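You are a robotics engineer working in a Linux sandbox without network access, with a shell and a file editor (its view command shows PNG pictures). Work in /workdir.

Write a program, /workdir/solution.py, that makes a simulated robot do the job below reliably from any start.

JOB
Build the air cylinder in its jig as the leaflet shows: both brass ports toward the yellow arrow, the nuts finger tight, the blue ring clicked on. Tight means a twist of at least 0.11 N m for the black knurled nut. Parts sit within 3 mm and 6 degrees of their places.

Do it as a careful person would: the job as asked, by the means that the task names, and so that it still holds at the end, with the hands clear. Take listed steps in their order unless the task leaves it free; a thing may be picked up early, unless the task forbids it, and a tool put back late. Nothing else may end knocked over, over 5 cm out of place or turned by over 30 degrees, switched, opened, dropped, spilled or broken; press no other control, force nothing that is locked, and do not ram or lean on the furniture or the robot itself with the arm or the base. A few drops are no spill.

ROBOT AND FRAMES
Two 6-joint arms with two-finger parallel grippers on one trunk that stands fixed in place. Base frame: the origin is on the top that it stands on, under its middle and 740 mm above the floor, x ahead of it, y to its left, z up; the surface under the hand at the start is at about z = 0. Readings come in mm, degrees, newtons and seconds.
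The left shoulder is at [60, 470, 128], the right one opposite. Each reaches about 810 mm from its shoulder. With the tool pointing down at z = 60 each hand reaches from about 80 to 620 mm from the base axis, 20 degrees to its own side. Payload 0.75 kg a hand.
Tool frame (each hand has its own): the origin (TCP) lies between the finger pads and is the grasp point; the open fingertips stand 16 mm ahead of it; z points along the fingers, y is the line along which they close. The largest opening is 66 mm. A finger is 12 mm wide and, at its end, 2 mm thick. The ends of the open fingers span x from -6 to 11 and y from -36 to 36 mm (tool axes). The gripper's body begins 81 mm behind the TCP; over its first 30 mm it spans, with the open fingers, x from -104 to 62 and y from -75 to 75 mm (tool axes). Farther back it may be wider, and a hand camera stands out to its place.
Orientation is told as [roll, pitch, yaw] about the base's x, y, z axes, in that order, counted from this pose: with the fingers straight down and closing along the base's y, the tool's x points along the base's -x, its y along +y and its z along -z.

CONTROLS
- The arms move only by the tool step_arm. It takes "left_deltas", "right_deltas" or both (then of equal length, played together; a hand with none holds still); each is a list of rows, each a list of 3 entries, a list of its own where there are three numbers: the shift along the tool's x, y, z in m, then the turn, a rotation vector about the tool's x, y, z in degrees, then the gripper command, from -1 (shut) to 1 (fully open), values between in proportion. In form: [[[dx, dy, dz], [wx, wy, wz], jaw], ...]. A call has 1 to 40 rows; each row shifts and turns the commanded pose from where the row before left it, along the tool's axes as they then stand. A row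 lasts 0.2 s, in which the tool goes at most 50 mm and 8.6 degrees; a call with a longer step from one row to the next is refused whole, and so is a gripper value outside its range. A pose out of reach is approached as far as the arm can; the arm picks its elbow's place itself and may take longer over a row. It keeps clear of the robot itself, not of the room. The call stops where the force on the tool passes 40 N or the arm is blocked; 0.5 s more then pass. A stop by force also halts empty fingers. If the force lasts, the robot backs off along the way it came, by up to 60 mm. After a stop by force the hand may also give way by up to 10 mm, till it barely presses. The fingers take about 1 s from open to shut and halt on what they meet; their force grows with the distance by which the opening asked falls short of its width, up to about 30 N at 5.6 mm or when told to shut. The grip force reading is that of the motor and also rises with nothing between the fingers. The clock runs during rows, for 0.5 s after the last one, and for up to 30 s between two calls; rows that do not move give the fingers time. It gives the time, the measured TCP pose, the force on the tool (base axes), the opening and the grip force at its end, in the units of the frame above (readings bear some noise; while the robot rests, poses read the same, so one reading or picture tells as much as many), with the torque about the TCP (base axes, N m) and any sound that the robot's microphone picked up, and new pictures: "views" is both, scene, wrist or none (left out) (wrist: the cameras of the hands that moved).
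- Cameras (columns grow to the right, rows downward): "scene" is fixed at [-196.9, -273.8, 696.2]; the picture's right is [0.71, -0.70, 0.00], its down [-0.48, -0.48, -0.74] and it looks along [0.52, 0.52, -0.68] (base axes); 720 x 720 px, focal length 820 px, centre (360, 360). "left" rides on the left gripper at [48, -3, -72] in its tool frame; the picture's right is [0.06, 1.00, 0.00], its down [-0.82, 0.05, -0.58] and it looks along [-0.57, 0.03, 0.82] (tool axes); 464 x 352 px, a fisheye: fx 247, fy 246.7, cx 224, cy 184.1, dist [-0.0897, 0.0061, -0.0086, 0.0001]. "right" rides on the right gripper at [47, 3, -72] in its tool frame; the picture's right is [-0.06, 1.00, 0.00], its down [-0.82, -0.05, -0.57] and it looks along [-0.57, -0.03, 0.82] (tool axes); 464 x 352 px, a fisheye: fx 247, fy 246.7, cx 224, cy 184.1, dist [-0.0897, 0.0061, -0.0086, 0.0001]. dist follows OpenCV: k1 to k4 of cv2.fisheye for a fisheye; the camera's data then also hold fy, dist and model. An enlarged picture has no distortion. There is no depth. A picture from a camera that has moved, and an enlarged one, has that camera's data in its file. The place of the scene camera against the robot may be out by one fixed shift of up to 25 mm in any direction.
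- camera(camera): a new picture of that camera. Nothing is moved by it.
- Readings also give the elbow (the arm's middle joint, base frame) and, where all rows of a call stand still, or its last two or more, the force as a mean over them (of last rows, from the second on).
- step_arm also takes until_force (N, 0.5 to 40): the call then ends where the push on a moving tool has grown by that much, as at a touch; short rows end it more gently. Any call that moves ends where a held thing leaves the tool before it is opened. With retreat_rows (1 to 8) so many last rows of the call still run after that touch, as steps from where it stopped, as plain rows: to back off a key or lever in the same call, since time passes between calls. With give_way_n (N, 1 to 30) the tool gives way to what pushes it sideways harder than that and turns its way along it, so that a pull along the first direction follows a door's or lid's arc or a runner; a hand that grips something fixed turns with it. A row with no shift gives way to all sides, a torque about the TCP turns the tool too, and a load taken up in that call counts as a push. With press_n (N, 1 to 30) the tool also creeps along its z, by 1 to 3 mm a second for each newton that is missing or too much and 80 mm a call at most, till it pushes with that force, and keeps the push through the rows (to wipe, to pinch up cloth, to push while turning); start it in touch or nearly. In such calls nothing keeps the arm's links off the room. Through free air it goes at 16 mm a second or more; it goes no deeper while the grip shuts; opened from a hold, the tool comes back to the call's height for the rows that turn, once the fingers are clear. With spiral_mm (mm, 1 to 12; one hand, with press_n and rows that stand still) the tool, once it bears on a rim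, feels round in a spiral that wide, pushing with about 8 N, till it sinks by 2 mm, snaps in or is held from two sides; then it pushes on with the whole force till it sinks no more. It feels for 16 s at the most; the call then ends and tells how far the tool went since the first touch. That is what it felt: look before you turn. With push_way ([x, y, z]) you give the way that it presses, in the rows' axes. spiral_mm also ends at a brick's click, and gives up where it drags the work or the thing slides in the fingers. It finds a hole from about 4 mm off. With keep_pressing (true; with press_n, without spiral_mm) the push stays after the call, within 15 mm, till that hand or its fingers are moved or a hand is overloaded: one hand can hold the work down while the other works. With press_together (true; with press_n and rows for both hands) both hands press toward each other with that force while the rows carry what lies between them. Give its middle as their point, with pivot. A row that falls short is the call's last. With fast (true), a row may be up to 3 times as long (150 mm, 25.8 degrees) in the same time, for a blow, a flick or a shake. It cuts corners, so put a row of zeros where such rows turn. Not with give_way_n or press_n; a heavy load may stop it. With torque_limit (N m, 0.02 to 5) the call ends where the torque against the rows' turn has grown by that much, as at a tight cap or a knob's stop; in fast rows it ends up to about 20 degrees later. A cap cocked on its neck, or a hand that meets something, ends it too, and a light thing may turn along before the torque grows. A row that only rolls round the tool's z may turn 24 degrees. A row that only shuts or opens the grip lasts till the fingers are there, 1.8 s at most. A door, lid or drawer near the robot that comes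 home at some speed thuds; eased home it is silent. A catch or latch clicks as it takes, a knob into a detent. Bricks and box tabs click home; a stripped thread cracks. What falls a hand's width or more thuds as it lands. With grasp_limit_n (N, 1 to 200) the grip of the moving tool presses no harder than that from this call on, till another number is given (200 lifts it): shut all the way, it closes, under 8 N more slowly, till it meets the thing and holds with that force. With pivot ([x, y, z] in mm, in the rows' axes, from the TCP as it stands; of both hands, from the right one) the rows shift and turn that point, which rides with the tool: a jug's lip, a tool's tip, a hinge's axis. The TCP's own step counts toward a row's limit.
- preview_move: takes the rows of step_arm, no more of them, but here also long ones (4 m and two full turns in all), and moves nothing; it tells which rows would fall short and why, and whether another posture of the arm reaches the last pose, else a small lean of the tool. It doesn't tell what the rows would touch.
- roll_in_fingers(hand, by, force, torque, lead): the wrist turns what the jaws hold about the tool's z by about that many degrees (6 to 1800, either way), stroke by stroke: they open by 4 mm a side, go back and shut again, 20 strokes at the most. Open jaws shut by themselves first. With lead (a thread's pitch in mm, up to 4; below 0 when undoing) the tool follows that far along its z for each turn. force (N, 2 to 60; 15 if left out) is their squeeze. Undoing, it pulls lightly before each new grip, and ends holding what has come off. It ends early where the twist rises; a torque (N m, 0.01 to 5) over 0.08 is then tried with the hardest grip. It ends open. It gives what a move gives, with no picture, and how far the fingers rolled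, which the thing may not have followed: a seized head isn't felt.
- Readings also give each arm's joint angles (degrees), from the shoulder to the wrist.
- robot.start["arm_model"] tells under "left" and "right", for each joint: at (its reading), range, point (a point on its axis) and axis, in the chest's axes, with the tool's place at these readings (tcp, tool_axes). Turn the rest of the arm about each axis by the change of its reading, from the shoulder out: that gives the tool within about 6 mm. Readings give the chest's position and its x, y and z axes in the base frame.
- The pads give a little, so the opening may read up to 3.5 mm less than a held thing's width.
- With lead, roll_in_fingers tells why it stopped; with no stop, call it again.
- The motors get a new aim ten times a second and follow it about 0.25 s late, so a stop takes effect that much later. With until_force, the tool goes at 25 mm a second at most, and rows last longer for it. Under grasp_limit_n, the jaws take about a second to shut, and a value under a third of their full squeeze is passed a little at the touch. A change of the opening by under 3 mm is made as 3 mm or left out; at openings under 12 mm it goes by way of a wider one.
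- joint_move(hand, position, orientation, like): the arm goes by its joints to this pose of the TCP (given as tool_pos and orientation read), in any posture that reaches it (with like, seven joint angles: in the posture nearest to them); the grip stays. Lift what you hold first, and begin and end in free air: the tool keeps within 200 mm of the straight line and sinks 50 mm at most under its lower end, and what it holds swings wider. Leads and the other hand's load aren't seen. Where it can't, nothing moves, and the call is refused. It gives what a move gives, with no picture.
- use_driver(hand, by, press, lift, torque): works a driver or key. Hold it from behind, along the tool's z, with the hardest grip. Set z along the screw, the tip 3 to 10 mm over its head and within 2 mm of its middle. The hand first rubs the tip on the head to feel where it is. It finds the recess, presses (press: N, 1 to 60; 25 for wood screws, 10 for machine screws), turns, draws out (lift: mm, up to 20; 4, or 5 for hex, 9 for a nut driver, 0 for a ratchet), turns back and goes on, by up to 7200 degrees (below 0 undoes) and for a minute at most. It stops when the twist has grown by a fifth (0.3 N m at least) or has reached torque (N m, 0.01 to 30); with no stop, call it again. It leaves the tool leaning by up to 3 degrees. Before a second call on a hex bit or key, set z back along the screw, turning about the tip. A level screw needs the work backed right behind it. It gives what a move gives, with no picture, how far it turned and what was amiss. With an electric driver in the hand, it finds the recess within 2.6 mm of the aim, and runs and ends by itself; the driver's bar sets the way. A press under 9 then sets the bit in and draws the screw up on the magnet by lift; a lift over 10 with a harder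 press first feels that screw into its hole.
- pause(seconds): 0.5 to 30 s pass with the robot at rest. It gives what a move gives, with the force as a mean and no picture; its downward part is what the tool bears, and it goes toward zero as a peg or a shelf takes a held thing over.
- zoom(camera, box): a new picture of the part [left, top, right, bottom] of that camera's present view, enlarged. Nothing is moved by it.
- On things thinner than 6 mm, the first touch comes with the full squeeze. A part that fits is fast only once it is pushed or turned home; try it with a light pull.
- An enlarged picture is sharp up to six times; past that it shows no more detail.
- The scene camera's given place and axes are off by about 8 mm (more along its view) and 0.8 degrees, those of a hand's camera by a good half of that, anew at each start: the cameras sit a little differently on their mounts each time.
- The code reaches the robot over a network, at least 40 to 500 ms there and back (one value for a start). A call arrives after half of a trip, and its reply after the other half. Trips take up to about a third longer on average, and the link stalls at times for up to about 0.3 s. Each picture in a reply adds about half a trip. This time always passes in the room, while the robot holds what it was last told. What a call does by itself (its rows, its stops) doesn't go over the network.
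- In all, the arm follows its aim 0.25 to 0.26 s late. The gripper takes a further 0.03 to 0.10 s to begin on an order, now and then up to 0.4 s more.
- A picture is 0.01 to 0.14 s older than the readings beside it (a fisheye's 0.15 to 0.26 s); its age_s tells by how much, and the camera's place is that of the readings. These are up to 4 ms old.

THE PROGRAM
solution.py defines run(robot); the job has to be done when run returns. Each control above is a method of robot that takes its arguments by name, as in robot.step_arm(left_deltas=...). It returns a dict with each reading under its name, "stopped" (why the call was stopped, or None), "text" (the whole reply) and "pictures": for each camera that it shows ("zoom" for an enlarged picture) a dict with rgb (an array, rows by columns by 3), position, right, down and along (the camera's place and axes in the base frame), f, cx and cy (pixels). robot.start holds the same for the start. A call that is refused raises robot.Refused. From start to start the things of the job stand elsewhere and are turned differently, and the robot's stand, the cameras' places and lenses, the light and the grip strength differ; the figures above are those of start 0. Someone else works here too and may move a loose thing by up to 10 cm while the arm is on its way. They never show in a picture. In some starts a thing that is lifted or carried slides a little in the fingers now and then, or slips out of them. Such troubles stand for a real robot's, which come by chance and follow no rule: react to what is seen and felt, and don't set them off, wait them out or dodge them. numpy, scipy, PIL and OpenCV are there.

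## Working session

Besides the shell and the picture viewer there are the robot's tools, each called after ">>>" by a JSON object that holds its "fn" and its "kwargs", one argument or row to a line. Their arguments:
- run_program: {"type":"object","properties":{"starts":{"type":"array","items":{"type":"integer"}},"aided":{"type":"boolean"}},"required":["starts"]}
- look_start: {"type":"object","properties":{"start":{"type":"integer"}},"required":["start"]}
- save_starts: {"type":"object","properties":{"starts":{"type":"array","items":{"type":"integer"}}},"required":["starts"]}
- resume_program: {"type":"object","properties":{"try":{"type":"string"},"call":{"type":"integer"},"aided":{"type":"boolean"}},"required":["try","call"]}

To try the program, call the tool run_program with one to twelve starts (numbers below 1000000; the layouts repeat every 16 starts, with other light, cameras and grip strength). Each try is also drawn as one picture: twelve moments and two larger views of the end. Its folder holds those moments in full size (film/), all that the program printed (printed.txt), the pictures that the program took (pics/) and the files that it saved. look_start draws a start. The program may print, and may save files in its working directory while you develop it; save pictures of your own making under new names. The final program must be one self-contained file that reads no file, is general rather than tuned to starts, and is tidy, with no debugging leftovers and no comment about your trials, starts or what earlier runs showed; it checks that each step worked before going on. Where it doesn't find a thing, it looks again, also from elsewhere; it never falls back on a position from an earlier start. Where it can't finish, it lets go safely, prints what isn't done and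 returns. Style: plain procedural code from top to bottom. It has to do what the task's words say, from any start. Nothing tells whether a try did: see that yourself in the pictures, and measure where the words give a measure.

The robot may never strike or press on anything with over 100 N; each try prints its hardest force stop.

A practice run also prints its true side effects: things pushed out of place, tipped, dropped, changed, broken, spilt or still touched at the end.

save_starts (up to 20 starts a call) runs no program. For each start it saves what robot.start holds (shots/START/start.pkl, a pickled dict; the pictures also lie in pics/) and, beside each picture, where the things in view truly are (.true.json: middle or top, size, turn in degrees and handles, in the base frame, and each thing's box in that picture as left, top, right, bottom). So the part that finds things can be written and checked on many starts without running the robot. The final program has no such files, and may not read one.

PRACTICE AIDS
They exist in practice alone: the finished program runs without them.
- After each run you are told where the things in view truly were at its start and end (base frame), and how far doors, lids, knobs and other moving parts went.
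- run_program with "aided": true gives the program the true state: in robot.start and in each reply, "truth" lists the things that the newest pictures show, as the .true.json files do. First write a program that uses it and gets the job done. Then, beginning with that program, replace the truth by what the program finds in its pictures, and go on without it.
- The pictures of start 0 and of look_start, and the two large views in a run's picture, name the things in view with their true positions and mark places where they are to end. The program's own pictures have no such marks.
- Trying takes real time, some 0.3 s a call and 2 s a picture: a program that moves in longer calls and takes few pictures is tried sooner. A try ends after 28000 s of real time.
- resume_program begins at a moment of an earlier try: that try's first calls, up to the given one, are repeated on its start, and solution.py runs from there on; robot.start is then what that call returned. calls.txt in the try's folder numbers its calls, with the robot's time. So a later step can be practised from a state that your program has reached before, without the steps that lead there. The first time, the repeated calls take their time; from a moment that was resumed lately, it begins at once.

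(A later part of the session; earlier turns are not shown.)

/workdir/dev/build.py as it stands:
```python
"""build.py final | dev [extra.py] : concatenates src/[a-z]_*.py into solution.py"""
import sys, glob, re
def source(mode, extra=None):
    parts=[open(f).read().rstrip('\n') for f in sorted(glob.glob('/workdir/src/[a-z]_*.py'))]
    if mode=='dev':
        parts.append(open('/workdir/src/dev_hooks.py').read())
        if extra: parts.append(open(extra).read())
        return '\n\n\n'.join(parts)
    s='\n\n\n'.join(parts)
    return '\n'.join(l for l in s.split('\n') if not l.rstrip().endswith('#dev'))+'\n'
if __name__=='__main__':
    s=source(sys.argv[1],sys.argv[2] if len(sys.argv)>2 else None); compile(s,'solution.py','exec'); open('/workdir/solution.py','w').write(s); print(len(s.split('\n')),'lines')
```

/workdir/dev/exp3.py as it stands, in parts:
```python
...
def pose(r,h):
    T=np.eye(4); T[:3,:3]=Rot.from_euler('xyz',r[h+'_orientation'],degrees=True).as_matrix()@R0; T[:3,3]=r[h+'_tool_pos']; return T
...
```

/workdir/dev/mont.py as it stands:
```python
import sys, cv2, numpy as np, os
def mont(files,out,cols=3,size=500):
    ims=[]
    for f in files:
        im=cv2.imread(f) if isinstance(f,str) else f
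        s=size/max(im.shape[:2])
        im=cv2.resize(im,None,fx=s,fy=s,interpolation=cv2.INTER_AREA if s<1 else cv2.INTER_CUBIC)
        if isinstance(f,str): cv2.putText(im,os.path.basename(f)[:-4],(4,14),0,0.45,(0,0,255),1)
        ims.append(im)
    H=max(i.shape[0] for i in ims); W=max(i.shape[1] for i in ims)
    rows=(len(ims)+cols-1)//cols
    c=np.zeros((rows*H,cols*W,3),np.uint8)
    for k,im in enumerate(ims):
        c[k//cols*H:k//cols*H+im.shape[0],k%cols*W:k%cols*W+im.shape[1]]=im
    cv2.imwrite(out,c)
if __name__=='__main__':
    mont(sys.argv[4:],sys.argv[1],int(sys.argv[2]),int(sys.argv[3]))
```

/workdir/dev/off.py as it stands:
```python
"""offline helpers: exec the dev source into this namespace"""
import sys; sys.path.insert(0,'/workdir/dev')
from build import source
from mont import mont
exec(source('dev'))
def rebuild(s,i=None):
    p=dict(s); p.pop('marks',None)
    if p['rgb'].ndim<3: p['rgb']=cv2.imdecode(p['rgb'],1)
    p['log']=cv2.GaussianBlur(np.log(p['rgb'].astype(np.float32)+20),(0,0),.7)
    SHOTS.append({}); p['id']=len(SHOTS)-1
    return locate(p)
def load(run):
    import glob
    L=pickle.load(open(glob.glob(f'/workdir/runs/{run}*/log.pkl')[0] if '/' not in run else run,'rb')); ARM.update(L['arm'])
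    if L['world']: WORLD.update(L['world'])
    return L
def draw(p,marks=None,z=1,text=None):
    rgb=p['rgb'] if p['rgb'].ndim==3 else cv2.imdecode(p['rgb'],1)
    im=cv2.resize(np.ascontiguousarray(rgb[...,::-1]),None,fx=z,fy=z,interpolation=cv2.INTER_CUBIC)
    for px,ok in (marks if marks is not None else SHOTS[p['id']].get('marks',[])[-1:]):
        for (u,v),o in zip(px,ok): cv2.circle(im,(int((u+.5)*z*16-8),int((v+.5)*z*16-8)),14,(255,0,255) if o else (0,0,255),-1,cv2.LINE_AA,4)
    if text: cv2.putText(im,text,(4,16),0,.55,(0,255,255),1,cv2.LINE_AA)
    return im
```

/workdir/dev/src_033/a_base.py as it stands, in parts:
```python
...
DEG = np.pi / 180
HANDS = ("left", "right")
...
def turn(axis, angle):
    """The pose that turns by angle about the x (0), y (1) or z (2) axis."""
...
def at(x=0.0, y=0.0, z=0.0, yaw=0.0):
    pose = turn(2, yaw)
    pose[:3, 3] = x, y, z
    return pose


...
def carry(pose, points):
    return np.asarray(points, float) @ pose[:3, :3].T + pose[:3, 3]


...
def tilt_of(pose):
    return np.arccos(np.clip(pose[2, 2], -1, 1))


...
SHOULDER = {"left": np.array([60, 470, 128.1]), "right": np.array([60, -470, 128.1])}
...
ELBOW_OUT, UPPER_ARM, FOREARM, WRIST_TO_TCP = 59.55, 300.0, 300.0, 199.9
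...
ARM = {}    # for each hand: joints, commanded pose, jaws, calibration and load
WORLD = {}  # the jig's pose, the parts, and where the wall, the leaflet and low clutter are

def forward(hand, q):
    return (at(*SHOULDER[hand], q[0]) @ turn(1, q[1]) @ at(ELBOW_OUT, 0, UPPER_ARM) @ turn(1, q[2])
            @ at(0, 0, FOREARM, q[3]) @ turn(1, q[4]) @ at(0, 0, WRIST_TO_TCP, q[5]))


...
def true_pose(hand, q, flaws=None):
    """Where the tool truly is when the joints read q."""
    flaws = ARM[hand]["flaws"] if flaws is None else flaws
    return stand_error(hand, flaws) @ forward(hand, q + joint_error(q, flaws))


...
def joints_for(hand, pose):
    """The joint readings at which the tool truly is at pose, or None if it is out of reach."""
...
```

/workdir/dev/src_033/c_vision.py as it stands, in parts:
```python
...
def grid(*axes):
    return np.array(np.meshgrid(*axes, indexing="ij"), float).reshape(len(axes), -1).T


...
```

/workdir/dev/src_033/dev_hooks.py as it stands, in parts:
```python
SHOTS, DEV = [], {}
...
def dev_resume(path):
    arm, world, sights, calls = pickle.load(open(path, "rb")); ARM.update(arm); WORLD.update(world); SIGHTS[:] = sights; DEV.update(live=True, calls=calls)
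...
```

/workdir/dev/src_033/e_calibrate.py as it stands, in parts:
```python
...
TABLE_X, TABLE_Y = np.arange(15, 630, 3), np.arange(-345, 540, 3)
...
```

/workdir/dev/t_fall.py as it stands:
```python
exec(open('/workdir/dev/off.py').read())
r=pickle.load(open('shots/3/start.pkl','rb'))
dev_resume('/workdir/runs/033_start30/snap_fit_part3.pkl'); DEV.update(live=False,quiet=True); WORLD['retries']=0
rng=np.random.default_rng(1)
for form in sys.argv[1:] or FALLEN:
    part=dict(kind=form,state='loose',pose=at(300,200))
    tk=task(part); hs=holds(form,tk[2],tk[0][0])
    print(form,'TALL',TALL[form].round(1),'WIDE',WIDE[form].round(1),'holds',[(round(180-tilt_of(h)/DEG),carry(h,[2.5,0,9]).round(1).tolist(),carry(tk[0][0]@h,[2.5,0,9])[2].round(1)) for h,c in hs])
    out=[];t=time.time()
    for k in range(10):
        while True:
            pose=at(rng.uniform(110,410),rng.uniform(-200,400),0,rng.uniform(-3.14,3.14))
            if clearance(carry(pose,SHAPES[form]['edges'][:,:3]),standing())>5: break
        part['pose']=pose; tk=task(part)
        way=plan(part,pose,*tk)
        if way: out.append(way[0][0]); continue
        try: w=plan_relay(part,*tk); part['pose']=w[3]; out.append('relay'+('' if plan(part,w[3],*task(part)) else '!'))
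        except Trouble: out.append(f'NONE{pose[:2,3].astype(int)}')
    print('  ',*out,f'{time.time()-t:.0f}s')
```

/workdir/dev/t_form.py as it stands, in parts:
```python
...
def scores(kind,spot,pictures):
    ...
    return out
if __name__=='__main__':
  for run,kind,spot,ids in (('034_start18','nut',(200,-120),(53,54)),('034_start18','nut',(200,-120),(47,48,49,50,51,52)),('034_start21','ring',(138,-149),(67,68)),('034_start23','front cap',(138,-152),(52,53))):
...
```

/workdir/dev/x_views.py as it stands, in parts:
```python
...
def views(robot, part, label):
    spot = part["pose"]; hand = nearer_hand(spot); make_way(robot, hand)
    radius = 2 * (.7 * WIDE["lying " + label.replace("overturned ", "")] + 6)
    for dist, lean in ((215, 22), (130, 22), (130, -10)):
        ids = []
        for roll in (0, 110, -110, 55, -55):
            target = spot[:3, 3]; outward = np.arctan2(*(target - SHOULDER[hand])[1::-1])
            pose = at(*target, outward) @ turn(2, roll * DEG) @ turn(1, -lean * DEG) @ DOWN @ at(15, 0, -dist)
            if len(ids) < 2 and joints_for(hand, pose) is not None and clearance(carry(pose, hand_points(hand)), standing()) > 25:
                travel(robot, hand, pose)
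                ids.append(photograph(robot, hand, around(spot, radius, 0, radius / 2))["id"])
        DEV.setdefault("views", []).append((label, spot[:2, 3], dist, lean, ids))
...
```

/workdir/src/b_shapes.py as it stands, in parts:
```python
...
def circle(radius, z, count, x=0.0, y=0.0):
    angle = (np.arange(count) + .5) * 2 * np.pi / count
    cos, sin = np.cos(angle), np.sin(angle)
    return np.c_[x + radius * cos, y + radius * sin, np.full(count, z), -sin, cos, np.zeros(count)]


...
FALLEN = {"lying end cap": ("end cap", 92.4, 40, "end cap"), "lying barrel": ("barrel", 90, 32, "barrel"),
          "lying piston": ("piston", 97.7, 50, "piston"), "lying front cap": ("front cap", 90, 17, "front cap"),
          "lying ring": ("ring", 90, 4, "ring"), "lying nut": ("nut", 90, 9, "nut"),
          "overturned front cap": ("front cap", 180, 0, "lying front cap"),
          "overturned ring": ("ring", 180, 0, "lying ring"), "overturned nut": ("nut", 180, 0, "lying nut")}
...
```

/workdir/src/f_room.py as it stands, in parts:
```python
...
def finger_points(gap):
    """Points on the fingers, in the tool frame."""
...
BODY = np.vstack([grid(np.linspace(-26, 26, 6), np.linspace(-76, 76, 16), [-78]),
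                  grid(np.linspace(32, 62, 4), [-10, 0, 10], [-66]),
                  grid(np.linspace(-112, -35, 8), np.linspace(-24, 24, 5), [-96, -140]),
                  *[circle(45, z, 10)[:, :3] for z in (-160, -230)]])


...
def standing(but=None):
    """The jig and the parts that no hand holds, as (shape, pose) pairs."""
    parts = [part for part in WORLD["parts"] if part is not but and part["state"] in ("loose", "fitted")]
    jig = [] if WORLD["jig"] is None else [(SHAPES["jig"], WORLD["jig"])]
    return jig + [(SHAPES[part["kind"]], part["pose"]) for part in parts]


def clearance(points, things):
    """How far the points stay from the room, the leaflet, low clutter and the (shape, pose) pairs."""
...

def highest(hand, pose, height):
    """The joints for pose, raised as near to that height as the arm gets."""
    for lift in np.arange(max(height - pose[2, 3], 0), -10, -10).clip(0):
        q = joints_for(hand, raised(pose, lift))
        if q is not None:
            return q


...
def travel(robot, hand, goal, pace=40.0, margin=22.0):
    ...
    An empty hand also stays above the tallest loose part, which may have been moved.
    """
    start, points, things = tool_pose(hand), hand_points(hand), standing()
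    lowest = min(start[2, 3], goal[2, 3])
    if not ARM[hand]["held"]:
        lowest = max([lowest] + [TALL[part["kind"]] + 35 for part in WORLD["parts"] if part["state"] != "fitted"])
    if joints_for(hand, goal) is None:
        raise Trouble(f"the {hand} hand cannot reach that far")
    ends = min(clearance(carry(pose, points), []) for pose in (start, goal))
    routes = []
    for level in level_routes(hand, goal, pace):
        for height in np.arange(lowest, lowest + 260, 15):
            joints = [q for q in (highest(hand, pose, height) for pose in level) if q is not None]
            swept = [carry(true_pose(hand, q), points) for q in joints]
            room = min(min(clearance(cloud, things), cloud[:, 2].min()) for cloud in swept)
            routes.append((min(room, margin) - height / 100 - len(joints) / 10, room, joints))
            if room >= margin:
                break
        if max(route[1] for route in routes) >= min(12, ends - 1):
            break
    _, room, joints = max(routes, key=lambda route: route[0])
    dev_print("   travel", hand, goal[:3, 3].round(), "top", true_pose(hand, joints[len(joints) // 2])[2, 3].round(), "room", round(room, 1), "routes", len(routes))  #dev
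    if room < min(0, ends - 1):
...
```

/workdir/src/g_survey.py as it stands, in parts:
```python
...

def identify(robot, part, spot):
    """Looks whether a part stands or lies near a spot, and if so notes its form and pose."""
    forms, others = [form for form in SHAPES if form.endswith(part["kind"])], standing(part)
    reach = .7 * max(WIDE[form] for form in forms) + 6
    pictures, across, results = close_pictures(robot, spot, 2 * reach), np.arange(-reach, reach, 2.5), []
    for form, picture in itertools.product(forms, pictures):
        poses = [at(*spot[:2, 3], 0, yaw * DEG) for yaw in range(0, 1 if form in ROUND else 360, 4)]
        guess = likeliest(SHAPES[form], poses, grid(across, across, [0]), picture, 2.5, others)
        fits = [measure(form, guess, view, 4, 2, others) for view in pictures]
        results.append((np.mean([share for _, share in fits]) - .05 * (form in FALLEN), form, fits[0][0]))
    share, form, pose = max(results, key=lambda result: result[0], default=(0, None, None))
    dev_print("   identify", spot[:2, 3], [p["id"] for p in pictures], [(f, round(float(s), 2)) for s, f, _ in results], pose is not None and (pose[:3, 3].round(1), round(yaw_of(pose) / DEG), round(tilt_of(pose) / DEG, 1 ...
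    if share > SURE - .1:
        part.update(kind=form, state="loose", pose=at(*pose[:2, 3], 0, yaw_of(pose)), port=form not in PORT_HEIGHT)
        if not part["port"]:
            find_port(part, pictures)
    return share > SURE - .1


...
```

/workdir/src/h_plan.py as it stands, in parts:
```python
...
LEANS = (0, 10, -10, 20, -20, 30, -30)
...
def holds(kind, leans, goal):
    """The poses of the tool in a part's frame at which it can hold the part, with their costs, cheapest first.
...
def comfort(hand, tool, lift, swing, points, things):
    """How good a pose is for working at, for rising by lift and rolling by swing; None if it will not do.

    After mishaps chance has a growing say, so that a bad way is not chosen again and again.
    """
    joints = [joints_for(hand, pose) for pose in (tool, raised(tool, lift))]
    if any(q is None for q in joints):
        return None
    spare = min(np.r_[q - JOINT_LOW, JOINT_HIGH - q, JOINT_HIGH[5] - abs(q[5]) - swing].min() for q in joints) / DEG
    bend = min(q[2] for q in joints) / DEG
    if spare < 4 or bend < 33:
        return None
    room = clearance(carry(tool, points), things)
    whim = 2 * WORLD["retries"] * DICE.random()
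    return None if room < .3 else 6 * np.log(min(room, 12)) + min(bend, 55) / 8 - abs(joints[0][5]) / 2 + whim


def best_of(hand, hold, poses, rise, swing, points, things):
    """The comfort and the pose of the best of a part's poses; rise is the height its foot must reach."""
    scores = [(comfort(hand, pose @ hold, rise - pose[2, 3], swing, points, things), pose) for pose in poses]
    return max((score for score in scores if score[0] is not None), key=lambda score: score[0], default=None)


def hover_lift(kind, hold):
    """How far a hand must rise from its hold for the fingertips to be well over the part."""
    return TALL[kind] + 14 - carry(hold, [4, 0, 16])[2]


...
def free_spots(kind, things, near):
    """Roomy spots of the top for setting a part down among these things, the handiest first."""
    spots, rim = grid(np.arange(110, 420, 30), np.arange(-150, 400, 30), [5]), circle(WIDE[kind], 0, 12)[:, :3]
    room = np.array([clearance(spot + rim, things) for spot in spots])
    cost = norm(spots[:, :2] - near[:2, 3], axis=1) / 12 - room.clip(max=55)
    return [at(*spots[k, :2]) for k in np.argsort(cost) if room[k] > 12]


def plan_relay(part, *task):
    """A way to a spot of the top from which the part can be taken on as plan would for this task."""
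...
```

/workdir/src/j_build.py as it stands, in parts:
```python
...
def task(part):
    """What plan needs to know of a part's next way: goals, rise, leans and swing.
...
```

>>> {"fn": "run_program", "kwargs": {
  "starts": [20,21,18,23,25,26],
  "aided": true
}}

```text
start 20: the program ran to its end; ended at 598 s after 197 calls; force stops 0; side effects: none; picture: runs/035_start20/film.png
truly, at the start (base frame, mm): tie-rod end cap middle [239.0, 139.0, 60.0], turned -2.0 degrees; cylinder barrel middle [101.0, 36.0, 32.0], turned 33.0 degrees; piston middle [92.0, 228.0, 62.0], turned -56.0 degrees; front cap middle [314.0, -144.0, 16.0], turned 33.0 degrees; black knurled nut middle [338.0, 288.0, 8.0], turned -171.0 degrees; black knurled nut middle [374.0, 287.0, 8.0], turned -6.0 degrees; black knurled nut middle [356.0, 231.0, 8.0], turned -52.0 degrees; black knurled nut middle [321.0, 328.0, 8.0], turned 63.0 degrees; blue wiper ring middle [148.0, -84.0, 5.0], turned -143.0 degrees; leaflet middle [537.0, -525.0, 133.0], turned -90.0 degrees; bushed flex ring middle [318.0, -395.0, 7.0], turned -65.0 degrees; studded hub middle [207.0, -383.0, 25.0], turned -76.0 degrees; brass knurled nut middle [268.0, -285.0, 14.0], turned 90.0 degrees; brass knurled nut middle [228.0, -285.0, 14.0], turned 90.0 degrees; nut block middle [228.0, -285.0, 5.0], turned -90.0 degrees; brass knurled nut middle [188.0, -285.0, 14.0], turned 90.0 degrees
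truly, at the end (base frame, mm):

start 21: the program ran to its end; ended at 554 s after 203 calls; force stops 0; side effects: none; picture: runs/035_start21/film.png
truly, at the start (base frame, mm): tie-rod end cap middle [305.0, 418.0, 60.0], turned -106.0 degrees; cylinder barrel middle [426.0, 3.0, 32.0], turned 33.0 degrees; piston middle [245.0, -70.0, 62.0], turned 10.0 degrees; front cap middle [347.0, -117.0, 16.0], turned -36.0 degrees; black knurled nut middle [319.0, 112.0, 8.0], turned 29.0 degrees; black knurled nut middle [445.0, 216.0, 8.0], turned 88.0 degrees; black knurled nut middle [133.0, 258.0, 8.0], turned -80.0 degrees; black knurled nut middle [362.0, 64.0, 8.0], turned 95.0 degrees; blue wiper ring middle [391.0, -199.0, 5.0], turned -93.0 degrees; leaflet middle [594.0, -19.0, 133.0], turned -96.0 degrees; brass knurled nut middle [318.0, -285.0, 14.0], turned 90.0 degrees; nut block middle [253.0, 280.0, 5.0], turned -90.0 degrees; brass knurled nut middle [278.0, -285.0, 14.0], turned 90.0 degrees; nut block middle [278.0, -285.0, 5.0], turned -90.0 degrees; brass knurled nut middle [238.0, -285.0, 14.0], turned 90.0 degrees; studded hub middle [257.0, -383.0, 25.0], turned -76.0 degrees
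truly, at the end (base frame, mm):

start 18: the program ran to its end; ended at 490 s after 184 calls; force stops 0; side effects: none; picture: runs/035_start18/film.png
truly, at the start (base frame, mm): tie-rod end cap middle [394.0, 220.0, 60.0], turned -134.0 degrees; cylinder barrel middle [173.0, 113.0, 32.0], turned -168.0 degrees; piston middle [392.0, 404.0, 62.0], turned -84.0 degrees; front cap middle [354.0, 53.0, 16.0], turned 61.0 degrees; black knurled nut middle [315.0, 479.0, 8.0], turned 116.0 degrees; black knurled nut middle [240.0, -26.0, 8.0], turned -25.0 degrees; black knurled nut middle [452.0, 390.0, 8.0], turned -122.0 degrees; black knurled nut middle [436.0, 85.0, 8.0], turned 119.0 degrees; blue wiper ring middle [360.0, -72.0, 5.0], turned 165.0 degrees; leaflet middle [587.0, -475.0, 133.0], turned -90.0 degrees; bushed flex ring middle [368.0, -345.0, 7.0], turned -65.0 degrees; studded hub middle [257.0, -333.0, 25.0], turned -76.0 degrees; drilled hub middle [239.0, -612.0, 14.0], turned -110.0 degrees; brass knurled nut middle [318.0, -235.0, 14.0], turned 90.0 degrees; brass knurled nut middle [278.0, -235.0, 14.0], turned 90.0 degrees; nut block middle [278.0, -235.0, 5.0], turned -90.0 degrees
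truly, at the end (base frame, mm): tie-rod end cap middle [394.0, 220.0, 60.0], turned -134.0 degrees; cylinder barrel middle [173.0, 113.0, 32.0], turned -168.0 degrees; piston middle [392.0, 404.0, 62.0], turned -84.0 degrees; front cap middle [102.0, 215.0, 29.0], turned 26.0 degrees; black knurled nut middle [315.0, 479.0, 8.0], turned 116.0 degrees; black knurled nut middle [221.0, -117.0, 8.0], turned -150.0 degrees; black knurled nut middle [452.0, 390.0, 8.0], turned -122.0 degrees; black knurled nut middle [436.0, 85.0, 8.0], turned 119.0 degrees; blue wiper ring middle [360.0, -72.0, 5.0], turned 165.0 degrees; nut block middle [253.0, 330.0, 5.0], turned -90.0 degrees; studded hub middle [257.0, -333.0, 25.0], turned -76.0 degrees; bushed flex ring middle [368.0, -345.0, 7.0], turned -65.0 degrees; brass knurled nut middle [238.0, -235.0, 14.0], turned 90.0 degrees; brass knurled nut middle [278.0, -235.0, 14.0], turned 90.0 degrees; brass knurled nut middle [318.0, -235.0, 14.0], turned 90.0 degrees; nut block middle [278.0, -235.0, 5.0], turned -90.0 degrees

start 23: the program ran to its end; ended at 538 s after 198 calls; force stops 0; side effects: none; picture: runs/035_start23/film.png
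truly, at the start (base frame, mm): tie-rod end cap middle [375.0, -86.0, 60.0], turned 74.0 degrees; cylinder barrel middle [396.0, 26.0, 32.0], turned 87.0 degrees; piston middle [256.0, 422.0, 62.0], turned 103.0 degrees; front cap middle [269.0, -126.0, 16.0], turned -148.0 degrees; black knurled nut middle [108.0, 30.0, 8.0], turned -127.0 degrees; black knurled nut middle [92.0, 192.0, 8.0], turned -178.0 degrees; black knurled nut middle [237.0, 104.0, 8.0], turned -35.0 degrees; black knurled nut middle [347.0, 288.0, 8.0], turned 36.0 degrees; blue wiper ring middle [491.0, 64.0, 5.0], turned -58.0 degrees; leaflet middle [632.0, -20.0, 133.0], turned -89.0 degrees; nut block middle [253.0, 280.0, 5.0], turned -90.0 degrees; brass knurled nut middle [318.0, -285.0, 14.0], turned 90.0 degrees; brass knurled nut middle [278.0, -285.0, 14.0], turned 90.0 degrees; nut block middle [278.0, -285.0, 5.0], turned -90.0 degrees; brass knurled nut middle [238.0, -285.0, 14.0], turned 90.0 degrees; studded hub middle [257.0, -383.0, 25.0], turned -76.0 degrees
truly, at the end (base frame, mm):

start 25: the program ran to its end; ended at 557 s after 205 calls; force stops 0; side effects: none; picture: runs/035_start25/film.png
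truly, at the start (base frame, mm): tie-rod end cap middle [343.0, 59.0, 60.0], turned -5.0 degrees; cylinder barrel middle [415.0, -19.0, 32.0], turned 106.0 degrees; piston middle [347.0, 227.0, 62.0], turned -24.0 degrees; front cap middle [224.0, -91.0, 16.0], turned 104.0 degrees; black knurled nut middle [248.0, 140.0, 8.0], turned 124.0 degrees; black knurled nut middle [349.0, 343.0, 8.0], turned 41.0 degrees; black knurled nut middle [205.0, 206.0, 8.0], turned -65.0 degrees; black knurled nut middle [289.0, 354.0, 8.0], turned 18.0 degrees; blue wiper ring middle [184.0, 9.0, 5.0], turned 31.0 degrees; nut block middle [253.0, 280.0, 5.0], turned -90.0 degrees; leaflet middle [601.0, -37.0, 133.0], turned -97.0 degrees; brass knurled nut middle [278.0, -285.0, 14.0], turned 90.0 degrees; brass knurled nut middle [318.0, -285.0, 14.0], turned 90.0 degrees; brass knurled nut middle [238.0, -285.0, 14.0], turned 90.0 degrees; nut block middle [278.0, -285.0, 5.0], turned -90.0 degrees; studded hub middle [257.0, -383.0, 25.0], turned -76.0 degrees
truly, at the end (base frame, mm):

start 26: the program ran to its end; ended at 516 s after 194 calls; force stops 0; side effects: none; picture: runs/035_start26/film.png
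truly, at the start (base frame, mm): tie-rod end cap middle [71.0, 99.0, 60.0], turned 75.0 degrees; cylinder barrel middle [349.0, 134.0, 32.0], turned 7.0 degrees; piston middle [117.0, 178.0, 62.0], turned 15.0 degrees; front cap middle [196.0, -192.0, 16.0], turned 106.0 degrees; black knurled nut middle [103.0, 237.0, 8.0], turned 105.0 degrees; black knurled nut middle [313.0, 258.0, 8.0], turned 50.0 degrees; black knurled nut middle [267.0, 369.0, 8.0], turned -144.0 degrees; black knurled nut middle [317.0, -46.0, 8.0], turned -28.0 degrees; blue wiper ring middle [288.0, 30.0, 5.0], turned 178.0 degrees; leaflet middle [537.0, -525.0, 133.0], turned -90.0 degrees; bushed flex ring middle [318.0, -395.0, 7.0], turned -65.0 degrees; studded hub middle [207.0, -383.0, 25.0], turned -76.0 degrees; nut block middle [203.0, 280.0, 5.0], turned -90.0 degrees; brass knurled nut middle [268.0, -285.0, 14.0], turned 90.0 degrees; brass knurled nut middle [228.0, -285.0, 14.0], turned 90.0 degrees; nut block middle [228.0, -285.0, 5.0], turned -90.0 degrees
truly, at the end (base frame, mm): tie-rod end cap middle [71.0, 99.0, 60.0], turned 75.0 degrees; cylinder barrel middle [349.0, 134.0, 32.0], turned 7.0 degrees; piston middle [117.0, 178.0, 62.0], turned 15.0 degrees; front cap middle [325.0, -145.0, 16.0], turned -59.0 degrees; black knurled nut middle [345.0, 362.0, 8.0], turned -46.0 degrees; black knurled nut middle [313.0, 258.0, 8.0], turned 50.0 degrees; black knurled nut middle [267.0, 369.0, 8.0], turned -144.0 degrees; black knurled nut middle [317.0, -46.0, 8.0], turned -28.0 degrees; blue wiper ring middle [288.0, 30.0, 5.0], turned 178.0 degrees; brass knurled nut middle [268.0, -285.0, 14.0], turned 90.0 degrees; brass knurled nut middle [228.0, -285.0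, 14.0], turned 90.0 degrees; nut block middle [228.0, -285.0, 5.0], turned -90.0 degrees; brass knurled nut middle [188.0, -285.0, 14.0], turned 90.0 degrees; bushed flex ring middle [318.0, -395.0, 7.0], turned -65.0 degrees; nut block middle [203.0, 280.0, 5.0], turned -90.0 degrees; studded hub middle [207.0, -383.0, 25.0], turned -76.0 degrees
```

```bash
cd /workdir && export OMP_NUM_THREADS=1 && grep -h "TROUBLE\|CRASH\|out of reach" runs/035*/log.txt | cut -c1-250; cat > dev/t_form2.py <<'EOF'
src=open('/workdir/dev/t_form.py').read(); exec(src[:src.index("if __name__")])
import glob
rows={}
for run in sorted(glob.glob('/workdir/runs/035*/log.pkl')):
    L=load(run)
    for label,spot,dist,lean,ids in L['dev']['views']:
        if not ids or label.startswith('lying'): continue
        kind=label.replace('overturned ','')
        r=scores(kind,spot,[rebuild(L['shots'][i]) for i in ids])
        d=np.mean(r[1][1],0)-np.mean(r[0][1],0)
        rows.setdefault((kind,dist,lean,label),[]).append(d[:3])
np.set_printoptions(precision=2)
for k in sorted(rows):
    v=np.array(rows[k]); print(k[1:],len(v),'share',v[:,0].min().round(2),v[:,0].max().round(2),'| like',v[:,1].min().round(2),v[:,1].max().round(2),'| clear',v[:,2].min().round(2),v[:,2].max().round(2))
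EOF
python3 dev/t_form2.py
```

```text
[479] TROUBLE pick lying front cap | the fingers did not close on the lying front cap | call 177
[249] TROUBLE pick lying nut | the left hand was stopped in row 3 (left hand): the arm was blocked (hand on something outside); the commanded pose is now the measured one | call 101
(130, -10, 'front cap') 3 share -0.3 -0.29 | like -0.23 -0.21 | clear -0.31 -0.29
(130, -10, 'overturned front cap') 2 share 0.01 0.02 | like 0.09 0.09 | clear 0.01 0.02
(130, 22, 'front cap') 3 share -0.26 -0.19 | like -0.19 -0.16 | clear -0.25 -0.2
(130, 22, 'overturned front cap') 2 share 0.02 0.02 | like 0.01 0.03 | clear -0.01 0.01
(215, 22, 'front cap') 3 share -0.26 -0.2 | like -0.17 -0.16 | clear -0.28 -0.25
(215, 22, 'overturned front cap') 2 share -0.0 0.03 | like 0.02 0.04 | clear 0.01 0.01
(130, -10, 'nut') 12 share -0.34 -0.14 | like -0.2 -0.05 | clear -0.27 -0.1
(130, -10, 'overturned nut') 5 share 0.07 0.17 | like 0.04 0.07 | clear 0.11 0.25
(130, 22, 'nut') 12 share -0.44 -0.22 | like -0.25 -0.14 | clear -0.42 -0.26
(130, 22, 'overturned nut') 5 share 0.1 0.21 | like 0.04 0.11 | clear 0.09 0.26
(215, 22, 'nut') 12 share -0.43 -0.19 | like -0.28 -0.17 | clear -0.44 -0.27
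(215, 22, 'overturned nut') 5 share 0.05 0.2 | like 0.01 0.08 | clear 0.07 0.18
(130, -10, 'overturned ring') 3 share 0.12 0.26 | like 0.05 0.14 | clear 0.19 0.29
(130, -10, 'ring') 2 share -0.16 -0.1 | like -0.06 -0.02 | clear -0.27 -0.23
(130, 22, 'overturned ring') 3 share 0.29 0.34 | like 0.2 0.23 | clear 0.33 0.42
(130, 22, 'ring') 3 share -0.21 -0.17 | like -0.2 -0.18 | clear -0.23 -0.21
(215, 22, 'overturned ring') 3 share 0.24 0.31 | like 0.17 0.19 | clear 0.29 0.32
(215, 22, 'ring') 3 share -0.27 -0.19 | like -0.19 -0.16 | clear -0.27 -0.23
```

```bash
cd /workdir && grep -h -B9 -A4 "TROUBLE" runs/035*/log.txt | grep -v TRUTH | cut -c1-420; grep -l "blocked" runs/035*/log.txt
```

```text
[445]    in hand lying front cap 72 0.76 0.76 [-0.61 -0.23  0.9 ] [-0.2 -0.2  0.5] gap 57.7
[454] LAID lying front cap [110. 212.] 30
[456]    travel left [115. 215.  90.] top 158.0 room 42.7 routes 1
[466]    sight lying front cap 73 0.72 [-0.7 -1.6  0.1] [0.1 0.1 0.4]
[469]    settle left 1 [ 1.26 -0.8  -0.  ]
[472]    sight lying front cap 74 0.75 [ 0.   0.2 -0.2] [ 0.1  0.2 -0.1]
[477]    settle left 2 [ 0.46  0.14 -0.59]
[479] picked lying front cap gap 60.7 in hand [-0.8 -0.   0. ] grip 26.7
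[479] TROUBLE pick lying front cap | the fingers did not close on the lying front cap | call 177
[490] END ['end cap', 'barrel', 'piston', 'lying front cap', 'overturned nut', 'nut', 'nut', 'nut', 'ring'] cpu 80
--
[212]    settle left 2 [ 0.22  0.02 -0.19]
[213] picked nut gap 14.7 in hand [-0.2  0.  -0.1] grip 33.1
[216]    travel left [415. 339.  39.] top 54.0 room 33.6 routes 2
[224]    in hand lying nut 49 0.99 0.99 [-0.59  0.14  0.46] [-0.2 -0.8  0. ] gap 14.7
[233] LAID lying nut [410. 330.] -120
[234]    travel left [407. 324.  48.] top 158.0 room 30.9 routes 1
[245]    sight lying nut 50 0.89 [ 1.3 -0.3  0.1] [-0.4  0.3 -0.1]
[249]    call left {} F [0.6, 0.3, 0.3] gap 27.7 [414.1 319.3  60.5] left joints allow a turn about the tool's z of: [310.0, -40.0] | the left wrist leant on something, up to 44 N | hardest press of base, trunk or arm so far: 44 N | stops so far: 1 | stopped in row 3 (left hand): the arm was blocked (hand on something outside); the commanded pose is now the measured one
[249] TROUBLE pick lying nut | the left hand was stopped in row 3 (left hand): the arm was blocked (hand on something outside); the commanded pose is now the measured one | call 101
[256]    travel left [146. 131. 194.] top 158.0 room 21.9 routes 2
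[261]    travel left [302. 217. 194.] top 183.0 room 38.6 routes 1
[271]    travel left [167. 155. 115.] top 158.0 room 37.6 routes 1
runs/035_start25/log.txt
```

```bash
cd /workdir && python3 - <<'EOF'
exec(open('/workdir/dev/off.py').read())
L=load('035_start25'); s=L['shots'][50]; T=true_pose('left',s['q']); print(T.round(2), (s['q']/DEG).round(), 'wrist',carry(T,[0,0,-200]).round(), 'jig',WORLD['jig'][:2,3], 'wall',WORLD['wall'])
print(clearance(carry(T,BODY),[]), WORLD['leaflet'][::12].round(), TABLE_Y[::12])
print([ (p['kind'],p['pose'][:2,3].round()) for p in WORLD['parts']])
EOF
ls runs/035_start25/film; python3 dev/mont.py dev/out.png 2 640 runs/035_start25/film/05* runs/035_start25/film/04*
```

```text
[[ -0.3   -0.87   0.39 410.76]
 [ -0.58   0.49   0.65 319.61]
 [ -0.76  -0.03  -0.65  58.95]
 [  0.     0.     0.     1.  ]] [ -47.   21.  111.   52.   74. -135.] wrist [332. 190. 189.] jig [255.52211764  31.51310596] wall 593.5131059626866
186.98526960620603 [585. 585. 591. 498. 498. 498. 498. 501. 507. 510. 516. 519. 522. 528. 534. 627. 627. 627. 627. 627. 627. 627. 627. 612. 612.] [-345 -309 -273 -237 -201 -165 -129  -93  -57  -21   15   51   87  123  159  195  231  267  303  339  375  411  447  483  519]
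[('end cap', array([345.,  56.])), ('barrel', array([418., -23.])), ('piston', array([351., 222.])), ('front cap', array([224., -94.])), ('lying nut', array([412., 330.])), ('nut', array([208., 202.])), ('nut', array([292., 350.])), ('nut', array([251., 137.])), ('overturned ring', array([111., 118.]))]
00_0s.png
01_31s.png
02_56s.png
03_86s.png
04_111s.png
05_189s.png
06_224s.png
07_270s.png
08_346s.png
09_438s.png
10_505s.png
11_557s.png
```

View /workdir/dev/out.png

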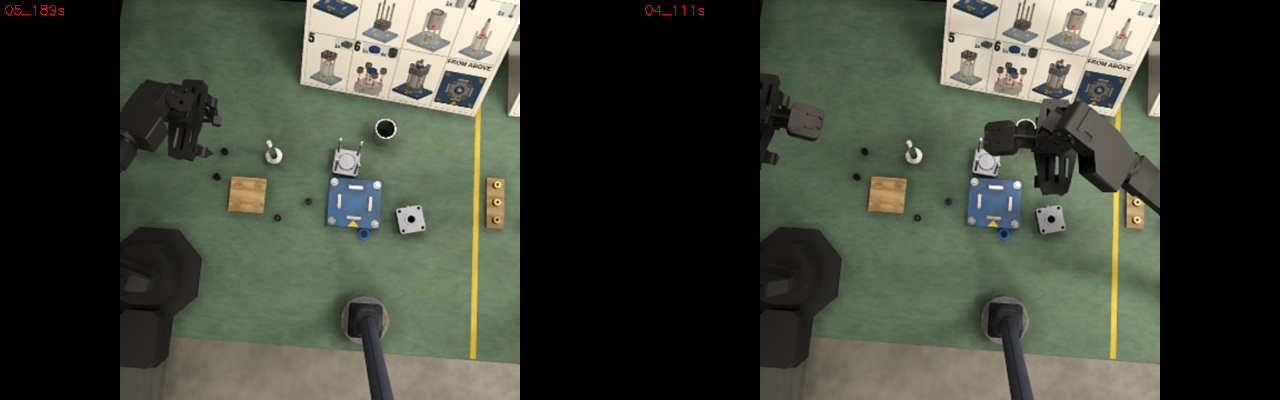

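```bash
cd /workdir && export OMP_NUM_THREADS=1 && python3 - <<'EOF'
def sub(path, old, new):
    s = open(path).read()
    assert s.count(old) == 1, (path, old, s.count(old))
    open(path, "w").write(s.replace(old, new))
sub("src/a_base.py", '''def forward(hand, q):
    return (at(*SHOULDER[hand], q[0]) @ turn(1, q[1]) @ at(ELBOW_OUT, 0, UPPER_ARM) @ turn(1, q[2])
            @ at(0, 0, FOREARM, q[3]) @ turn(1, q[4]) @ at(0, 0, WRIST_TO_TCP, q[5]))
''', '''def elbow_pose(hand, q):
    return at(*SHOULDER[hand], q[0]) @ turn(1, q[1]) @ at(ELBOW_OUT, 0, UPPER_ARM) @ turn(1, q[2])


def forward(hand, q):
    return elbow_pose(hand, q) @ at(0, 0, FOREARM, q[3]) @ turn(1, q[4]) @ at(0, 0, WRIST_TO_TCP, q[5])
''')
sub("src/f_room.py", '''                  *[circle(45, z, 10)[:, :3] for z in (-160, -230)]])
''', '''                  *[circle(45, z, 16)[:, :3] for z in range(-110, -240, -18)]])
UNDER_FOREARM = grid([35], np.arange(-30, 31, 15), np.arange(170, 310, 17))
''')
sub("src/f_room.py", '''def highest(hand, pose, height):''', '''def arm_points(hand, q, points):
    """Where these points of the tool are at the joints q, and points under the forearm."""
    return np.vstack([carry(true_pose(hand, q), points), carry(elbow_pose(hand, q), UNDER_FOREARM)])


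def highest(hand, pose, height):''')
sub("src/f_room.py", '''            swept = [carry(true_pose(hand, q), points) for q in joints]
''', '''            swept = [arm_points(hand, q, points) for q in joints]
''')
sub("src/f_room.py", '''    ends = min(clearance(carry(pose, points), []) for pose in (start, goal))
''', '''    ends = min(clearance(arm_points(hand, q, points), []) for q in (ARM[hand]["q"], joints_for(hand, goal)))
''')
sub("src/h_plan.py", '''    room = clearance(carry(tool, points), things)
''', '''    room = clearance(arm_points(hand, joints[0], points), things)
''')
sub("src/g_survey.py", '''        results.append((np.mean([share for _, share in fits]) - .05 * (form in FALLEN), form, fits[0][0]))
''', '''        results.append((np.mean([share for _, share in fits]) + .09 * form.startswith("overturned"), form, fits[0][0]))
''')
sub("src/g_survey.py", '''    """Looks whether a part stands or lies near a spot, and if so notes its form and pose."""
''', '''    """Looks whether a part stands or lies near a spot, and if so notes its form and pose.

    An underside has faint edges, so an overturned form need not fit quite as well as the others.
    """
''')
EOF
python3 dev/t_plan.py; timeout 300 python3 dev/t_fall.py | grep -v TALL
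cat > dev/t_ident.py <<'EOF'
exec(open('/workdir/dev/off.py').read())
import glob
LOG=[]
def dev_print(*a):
    if a[0].strip()=='identify': LOG.append(a[3])
for run in sorted(glob.glob('/workdir/runs/035*/log.pkl')):
    L=load(run); WORLD['parts']=[]
    for label,spot,dist,lean,ids in L['dev']['views']:
        if dist!=215 or not ids: continue
        ps=[rebuild(L['shots'][i]) for i in ids]
        def close_pictures(*a): return ps
        part=dict(kind=label.replace('overturned ',''),state='lost')
        identify(None,part,at(*spot))
        best={}
        for f,s in LOG[-1]: best[f.split()[0]]=max(best.get(f.split()[0],0),s)
        print(label,'OK' if part['kind']==label else 'WRONG',*best.values(),end=' | ')
    print()
EOF
python3 dev/t_ident.py
```

```text
0 5s e:l0 b:l0 p:l10 f:r20 n:l0 n:r0 n:l0 n:l0 r:l0
1 7s e:l0 b:l0 p:r10 f:r0 n:l0 n:l0 n:l0 n:l0>[380   0]r0 r:r0
2 4s e:l0 b:l0 p:l0 f:l0 n:l0 n:l0 n:l0 n:l0 r:l20
3 4s e:r10 b:l0 p:l0 f:l0 n:r0 n:l0(r5) n:l0 n:l0 r:l0
4 4s e:l0 b:l0 p:l0 f:r0 n:l0 n:l0 n:l0 n:l0 r:l0
5 3s e:l0 b:l10 p:l10 f:r20 n:l0 n:l0 n:l0 n:l0 r:r10
6 4s e:l0 b:r10 p:l0 f:l10 n:l0 n:l20>[260 -90]r0 n:l0 n:l0 r:l0
7 7s e:r0 b:l0 p:l0 f:r20 n:r0 n:l0 n:l20>[380  30]l0 n:l0 r:l10
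8 3s e:l0 b:l0 p:l0 f:l30 n:l0 n:l0 n:l0 n:l0 r:r10
9 5s e:l0 b:r10 p:l0 f:l10 n:l0 n:l0 n:l0 n:l0 r:l20(r2)
10 4s e:l0 b:l0 p:l0 f:r0 n:l0 n:l0 n:l0 n:l0 r:r20
11 3s e:r0 b:r10 p:l0 f:l10 n:l0 n:r0 n:l0 n:l0 r:l0
12 4s e:l0 b:l10 p:l0 f:l0 n:l0 n:r0 n:l0 n:l0 r:r10
13 4s e:r0 b:r10 p:l0 f:r30>[410  30]l0 n:l0 n:r0 n:l0 n:l0 r:l0
14 4s e:l0 b:l0 p:l0 f:r0 n:l0 n:l0 n:l0 n:l0 r:l0
15 8s e:l0 b:r10 p:l0 f:r20 n:l0 n:l0 n:l0 n:l20>[380  30]l0 r:l0
   l relay l relay relay relay r r relay l 9s
   relay r r l r relay r l l l 7s
   NONE[408 -54] relay relay relay relay relay relay relay l l 34s
   r relay l l l l r relay l r 5s
   l relay relay relay l relay l l l relay 6s
   relay relay r relay relay l relay relay relay relay 8s
   l r r relay relay l relay relay r relay 7s
   r r l l r l l l l l 5s
   l l l r l l l r l l 4s
nut OK 0.88 0.66 0.77 | overturned nut OK 0.75 0.68 0.93 | nut OK 0.82 0.58 0.56 | front cap OK 0.78 0.21 0.68 | 
nut OK 0.87 0.54 0.6 | overturned nut OK 0.62 0.51 0.85 | nut OK 0.9 0.42 0.6 | front cap OK 0.87 0.19 0.71 | overturned front cap OK 0.7 0.21 0.79 | 
nut OK 0.87 0.59 0.58 | overturned nut OK 0.66 0.52 0.91 | nut OK 0.9 0.47 0.56 | ring OK 0.98 0.44 0.87 | overturned ring OK 0.63 0.36 0.99 | 
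nut OK 0.85 0.44 0.61 | overturned nut OK 0.69 0.47 0.88 | nut OK 0.81 0.44 0.6 | ring OK 0.94 0.42 0.8 | overturned ring OK 0.66 0.36 1.0 | 
nut OK 0.82 0.63 0.73 | nut OK 0.91 0.57 0.68 | ring OK 0.95 0.49 0.79 | overturned ring OK 0.64 0.39 1.02 | 
nut OK 0.81 0.39 0.56 | overturned nut OK 0.64 0.53 0.92 | nut OK 0.82 0.49 0.65 | front cap OK 0.89 0.17 0.73 | overturned front cap OK 0.7 0.22 0.81 | 
```

```bash
cd /workdir && export OMP_NUM_THREADS=1 && cat > /tmp/t.py <<'EOF'
exec(open('/workdir/dev/off.py').read())
dev_resume('/workdir/runs/033_start30/snap_fit_part3.pkl'); DEV.update(live=False,quiet=True); WORLD['retries']=0
print([(p['kind'],p['pose'][:2,3].astype(int).tolist()) for p in WORLD['parts']], WORLD['leaflet'][::20])
form='lying piston'
for yaw in range(0,360,45):
    part=dict(kind=form,state='loose',pose=at(408,-54,0,yaw*DEG))
    sp=free_spots(form,standing(part),part['pose'])
    if yaw==0: print([s[:2,3].astype(int).tolist() for s in sp[:20]],len(sp))
    try: w=plan_relay(part,*task(part)); print(yaw,w[0],w[3][:2,3])
    except Trouble: 
        pts=np.vstack([finger_points(36),BODY])
        print(yaw,'none',[[ (h,round(180-tilt_of(hold)/DEG)) for hold,c in holds(form,LEANS,np.eye(4)) if best_of(h,hold,[part['pose']],hover_lift(form,hold),0,pts,standing(part))] for h in HANDS])
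EOF
python3 /tmp/t.py
```

```text
[('end cap', [202, 33]), ('barrel', [202, 33]), ('piston', [202, 33]), ('front cap', [202, 33]), ('nut', [258, 209]), ('nut', [107, 237]), ('nut', [136, 113]), ('nut', [280, 356]), ('ring', [191, -69])] [582. 582. 621. 441. 441. 441. 450. 453. 459. 465. 627. 627. 627. 627. 612.]
[[320, -150], [320, -120], [290, -150], [410, 330], [410, 360], [350, -60], [350, -90], [350, -30], [410, 390], [350, 150], [350, -120], [350, 0], [350, 30], [350, -150], [290, -120], [410, 300], [350, 60], [380, 300], [350, 90], [380, 270]] 41
0 right [ 320. -150.]
45 right [ 320. -150.]
90 none [[], []]
135 right [ 320. -150.]
180 right [ 320. -150.]
225 right [ 320. -150.]
270 none [[], []]
315 right [ 320. -150.]
```

```bash
cd /workdir
for s in 22 27 34 39; do echo == $s; grep -h "picked\|left the tool\|^\[[0-9]*\] plan\|TRUTH" runs/033_start$s/log.txt | grep -B2 -A2 "call.*left the tool" | grep -v "TROUBLE\|^--" | cut -c1-330; grep -h -A1 "TROUBLE.*left the tool" runs/033_start$s/log.txt | grep TRUTH | cut -c1-330; done; grep -c "left the tool" runs/0{23,24,25,26,27,28}*/log.txt | grep -v ":0"
```

```text
== 22
[215] plan barrel right lean 10 yaw 89
[246] picked barrel gap 44.9 in hand [-1.   0.  -0.1] grip 32.6
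[249]    call right {} F [-1.0, -1.0, -0.1] gap 0.0 [ 361.8 -140.2   83.8] right joints allow a turn about the tool's z of: [170.0, -170.0] | stopped in row 8 (right hand): the held thing left the tool; the commanded pose is now the measured one
[249]    TRUTH [('cap', 251, 35, 70, -90, 0), ('barrel', 367, -134, 32, -160, 0), ('piston', 256, 133, 62, 178, 0), ('cap', 108, 74, 16, 164, 0), ('nut', 104, 227, 8, -69, 0), ('nut', 143, 356, 8, 26, 0), ('nut', 366, 267, 8, 69, 0), ('nut', 546, 233, 8, -11, 0), ('ring', 127, -45, 5, 10, 0)]
[1012] plan nut left lean 0 yaw -136
[1035] picked nut gap 14.9 in hand [-0.4  0.   0. ] grip 32.8
[1042]    call left {} F [-0.4, -0.4, -2.4] gap 0.0 [270.6 151.7 205. ] left joints allow a turn about the tool's z of: [170.0, -170.0] | heard: thud | stopped in row 15 (left hand): the held thing left the tool; the commanded pose is now the measured one
[1042]    TRUTH [('cap', 252, 35, 70, -90, 0), ('barrel', 253, 35, 66, -118, 0), ('piston', 253, 35, 101, -168, 0), ('cap', 251, 35, 109, -90, 0), ('nut', 232, 57, 130, -33, 0), ('nut', 266, 154, 9, 84, 2), ('nut', 366, 267, 8, 69, 0), ('nut', 275, 13, 130, 18, 0), ('ring', 127, -45, 5, 10, 0)]
[249]    TRUTH [('cap', 251, 35, 70, -90, 0), ('barrel', 367, -134, 32, -160, 0), ('piston', 256, 133, 62, 178, 0), ('cap', 108, 74, 16, 164, 0), ('nut', 104, 227, 8, -69, 0), ('nut', 143, 356, 8, 26, 0), ('nut', 366, 267, 8, 69, 0), ('nut', 546, 233, 8, -11, 0), ('ring', 127, -45, 5, 10, 0)]
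[1042]    TRUTH [('cap', 252, 35, 70, -90, 0), ('barrel', 253, 35, 66, -118, 0), ('piston', 253, 35, 101, -168, 0), ('cap', 251, 35, 109, -90, 0), ('nut', 232, 57, 130, -33, 0), ('nut', 266, 154, 9, 84, 2), ('nut', 366, 267, 8, 69, 0), ('nut', 275, 13, 130, 18, 0), ('ring', 127, -45, 5, 10, 0)]
== 27
[115] plan end cap right lean 0 yaw 0
[167] picked end cap gap 49.1 in hand [-1.2  0.  -0.7] grip 32.4
[172]    call right {} F [3.6, 4.0, 1.9] gap 0.0 [356.6 -40.1 120. ] right joints allow a turn about the tool's z of: [130.0, -210.0] | stopped in row 6 (right hand): the held thing left the tool; the commanded pose is now the measured one
[172]    TRUTH [('cap', 365, -53, 62, -68, 4), ('barrel', 293, -156, 32, -13, 0), ('piston', 223, 388, 62, -66, 0), ('cap', 176, -132, 16, 76, 0), ('nut', 261, 159, 8, 28, 0), ('nut', 155, 42, 8, -130, 0), ('nut', 142, 106, 8, -159, 0), ('nut', 361, 134, 8, 113, 0), ('ring', 396, 89, 5, 130, 0)]
[244] plan barrel right lean 10 yaw 90
[262] picked barrel gap 45.0 in hand [-0.6  0.   0.4] grip 32.9
[268]    call right {} F [0.1, 0.6, -1.7] gap 0.0 [ 296.6 -157.5  143.8] right joints allow a turn about the tool's z of: [180.0, -160.0] | stopped in row 5 (right hand): the held thing left the tool; the commanded pose is now the measured one
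[268]    TRUTH [('cap', 252, 35, 70, -90, 0), ('barrel', 330, -202, 23, 44, 90), ('piston', 223, 388, 62, -66, 0), ('cap', 176, -132, 16, 76, 0), ('nut', 261, 159, 8, 28, 0), ('nut', 155, 42, 8, -130, 0), ('nut', 142, 106, 8, -159, 0), ('nut', 361, 134, 8, 113, 0), ('ring', 396, 89, 5, 130, 0)]
[172]    TRUTH [('cap', 365, -53, 62, -68, 4), ('barrel', 293, -156, 32, -13, 0), ('piston', 223, 388, 62, -66, 0), ('cap', 176, -132, 16, 76, 0), ('nut', 261, 159, 8, 28, 0), ('nut', 155, 42, 8, -130, 0), ('nut', 142, 106, 8, -159, 0), ('nut', 361, 134, 8, 113, 0), ('ring', 396, 89, 5, 130, 0)]
[268]    TRUTH [('cap', 252, 35, 70, -90, 0), ('barrel', 330, -202, 23, 44, 90), ('piston', 223, 388, 62, -66, 0), ('cap', 176, -132, 16, 76, 0), ('nut', 261, 159, 8, 28, 0), ('nut', 155, 42, 8, -130, 0), ('nut', 142, 106, 8, -159, 0), ('nut', 361, 134, 8, 113, 0), ('ring', 396, 89, 5, 130, 0)]
== 34
[187] plan end cap left lean 0 yaw 0
[217] picked end cap gap 49.1 in hand [0.3 0.  0.5] grip 32.6
[224]    call left {} F [-0.1, 1.0, -0.4] gap 0.0 [301.8 136.4 138.4] left joints allow a turn about the tool's z of: [210.0, -130.0] | stopped in row 12 (left hand): the held thing left the tool; the commanded pose is now the measured one
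[224]    TRUTH [('cap', 340, 185, 60, -116, 0), ('barrel', 173, 113, 32, -168, 0), ('piston', 392, 404, 62, -84, 0), ('cap', 354, 53, 16, 61, 0), ('nut', 315, 479, 8, 116, 0), ('nut', 240, -26, 8, -25, 0), ('nut', 452, 390, 8, -122, 0), ('nut', 436, 85, 8, 119, 0), ('ring', 360, -72, 5, 165, 0)]
[879] plan nut left lean 0 yaw -135
[900] picked nut gap 14.8 in hand [0.1 0.  1.1] grip 33.1
[911]    call left {} F [-1.2, 1.7, -0.9] gap 0.0 [330.7 190.4 211.2] left joints allow a turn about the tool's z of: [140.0, -200.0] | heard: thud | stopped in row 28 (left hand): the held thing left the tool; the commanded pose is now the measured one
[911]    TRUTH [('cap', 251, 85, 70, -91, 0), ('barrel', 253, 85, 66, 146, 0), ('piston', 252, 85, 101, -114, 0), ('cap', 251, 85, 109, -91, 0), ('nut', 315, 479, 8, 116, 0), ('nut', 231, 108, 130, 110, 0), ('nut', 336, 236, 8, 154, 0), ('nut', 274, 63, 130, 127, 0), ('ring', 360, -72, 5, 165, 0)]
[224]    TRUTH [('cap', 340, 185, 60, -116, 0), ('barrel', 173, 113, 32, -168, 0), ('piston', 392, 404, 62, -84, 0), ('cap', 354, 53, 16, 61, 0), ('nut', 315, 479, 8, 116, 0), ('nut', 240, -26, 8, -25, 0), ('nut', 452, 390, 8, -122, 0), ('nut', 436, 85, 8, 119, 0), ('ring', 360, -72, 5, 165, 0)]
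[911]    TRUTH [('cap', 251, 85, 70, -91, 0), ('barrel', 253, 85, 66, 146, 0), ('piston', 252, 85, 101, -114, 0), ('cap', 251, 85, 109, -91, 0), ('nut', 315, 479, 8, 116, 0), ('nut', 231, 108, 130, 110, 0), ('nut', 336, 236, 8, 154, 0), ('nut', 274, 63, 130, 127, 0), ('ring', 360, -72, 5, 165, 0)]
== 39
[397] plan front cap left lean 20 yaw 1
[418] picked front cap gap 57.5 in hand [-1.3  0.  -0.7] grip 33.0
[424]    call left {} F [1.9, -1.6, 0.8] gap 0.0 [ 264.  -122.4  104.7] left joints allow a turn about the tool's z of: [190.0, -150.0] | stopped in row 5 (left hand): the held thing left the tool; the commanded pose is now the measured one
[424]    TRUTH [('cap', 251, 36, 70, -90, 0), ('barrel', 252, 36, 66, 59, 0), ('piston', 252, 36, 101, 32, 0), ('cap', 279, -92, 16, -137, 0), ('nut', 108, 30, 8, -127, 0), ('nut', 92, 192, 8, -178, 0), ('nut', 267, 178, 8, -4, 0), ('nut', 347, 288, 8, 36, 0), ('ring', 491, 64, 5, -58, 0)]
[424]    TRUTH [('cap', 251, 36, 70, -90, 0), ('barrel', 252, 36, 66, 59, 0), ('piston', 252, 36, 101, 32, 0), ('cap', 279, -92, 16, -137, 0), ('nut', 108, 30, 8, -127, 0), ('nut', 92, 192, 8, -178, 0), ('nut', 267, 178, 8, -4, 0), ('nut', 347, 288, 8, 36, 0), ('ring', 491, 64, 5, -58, 0)]
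runs/023_start12/log.txt:4
runs/023_start5/log.txt:2
runs/028_start35/log.txt:2grep: runs/025*/log.txt: No such file or directory
```

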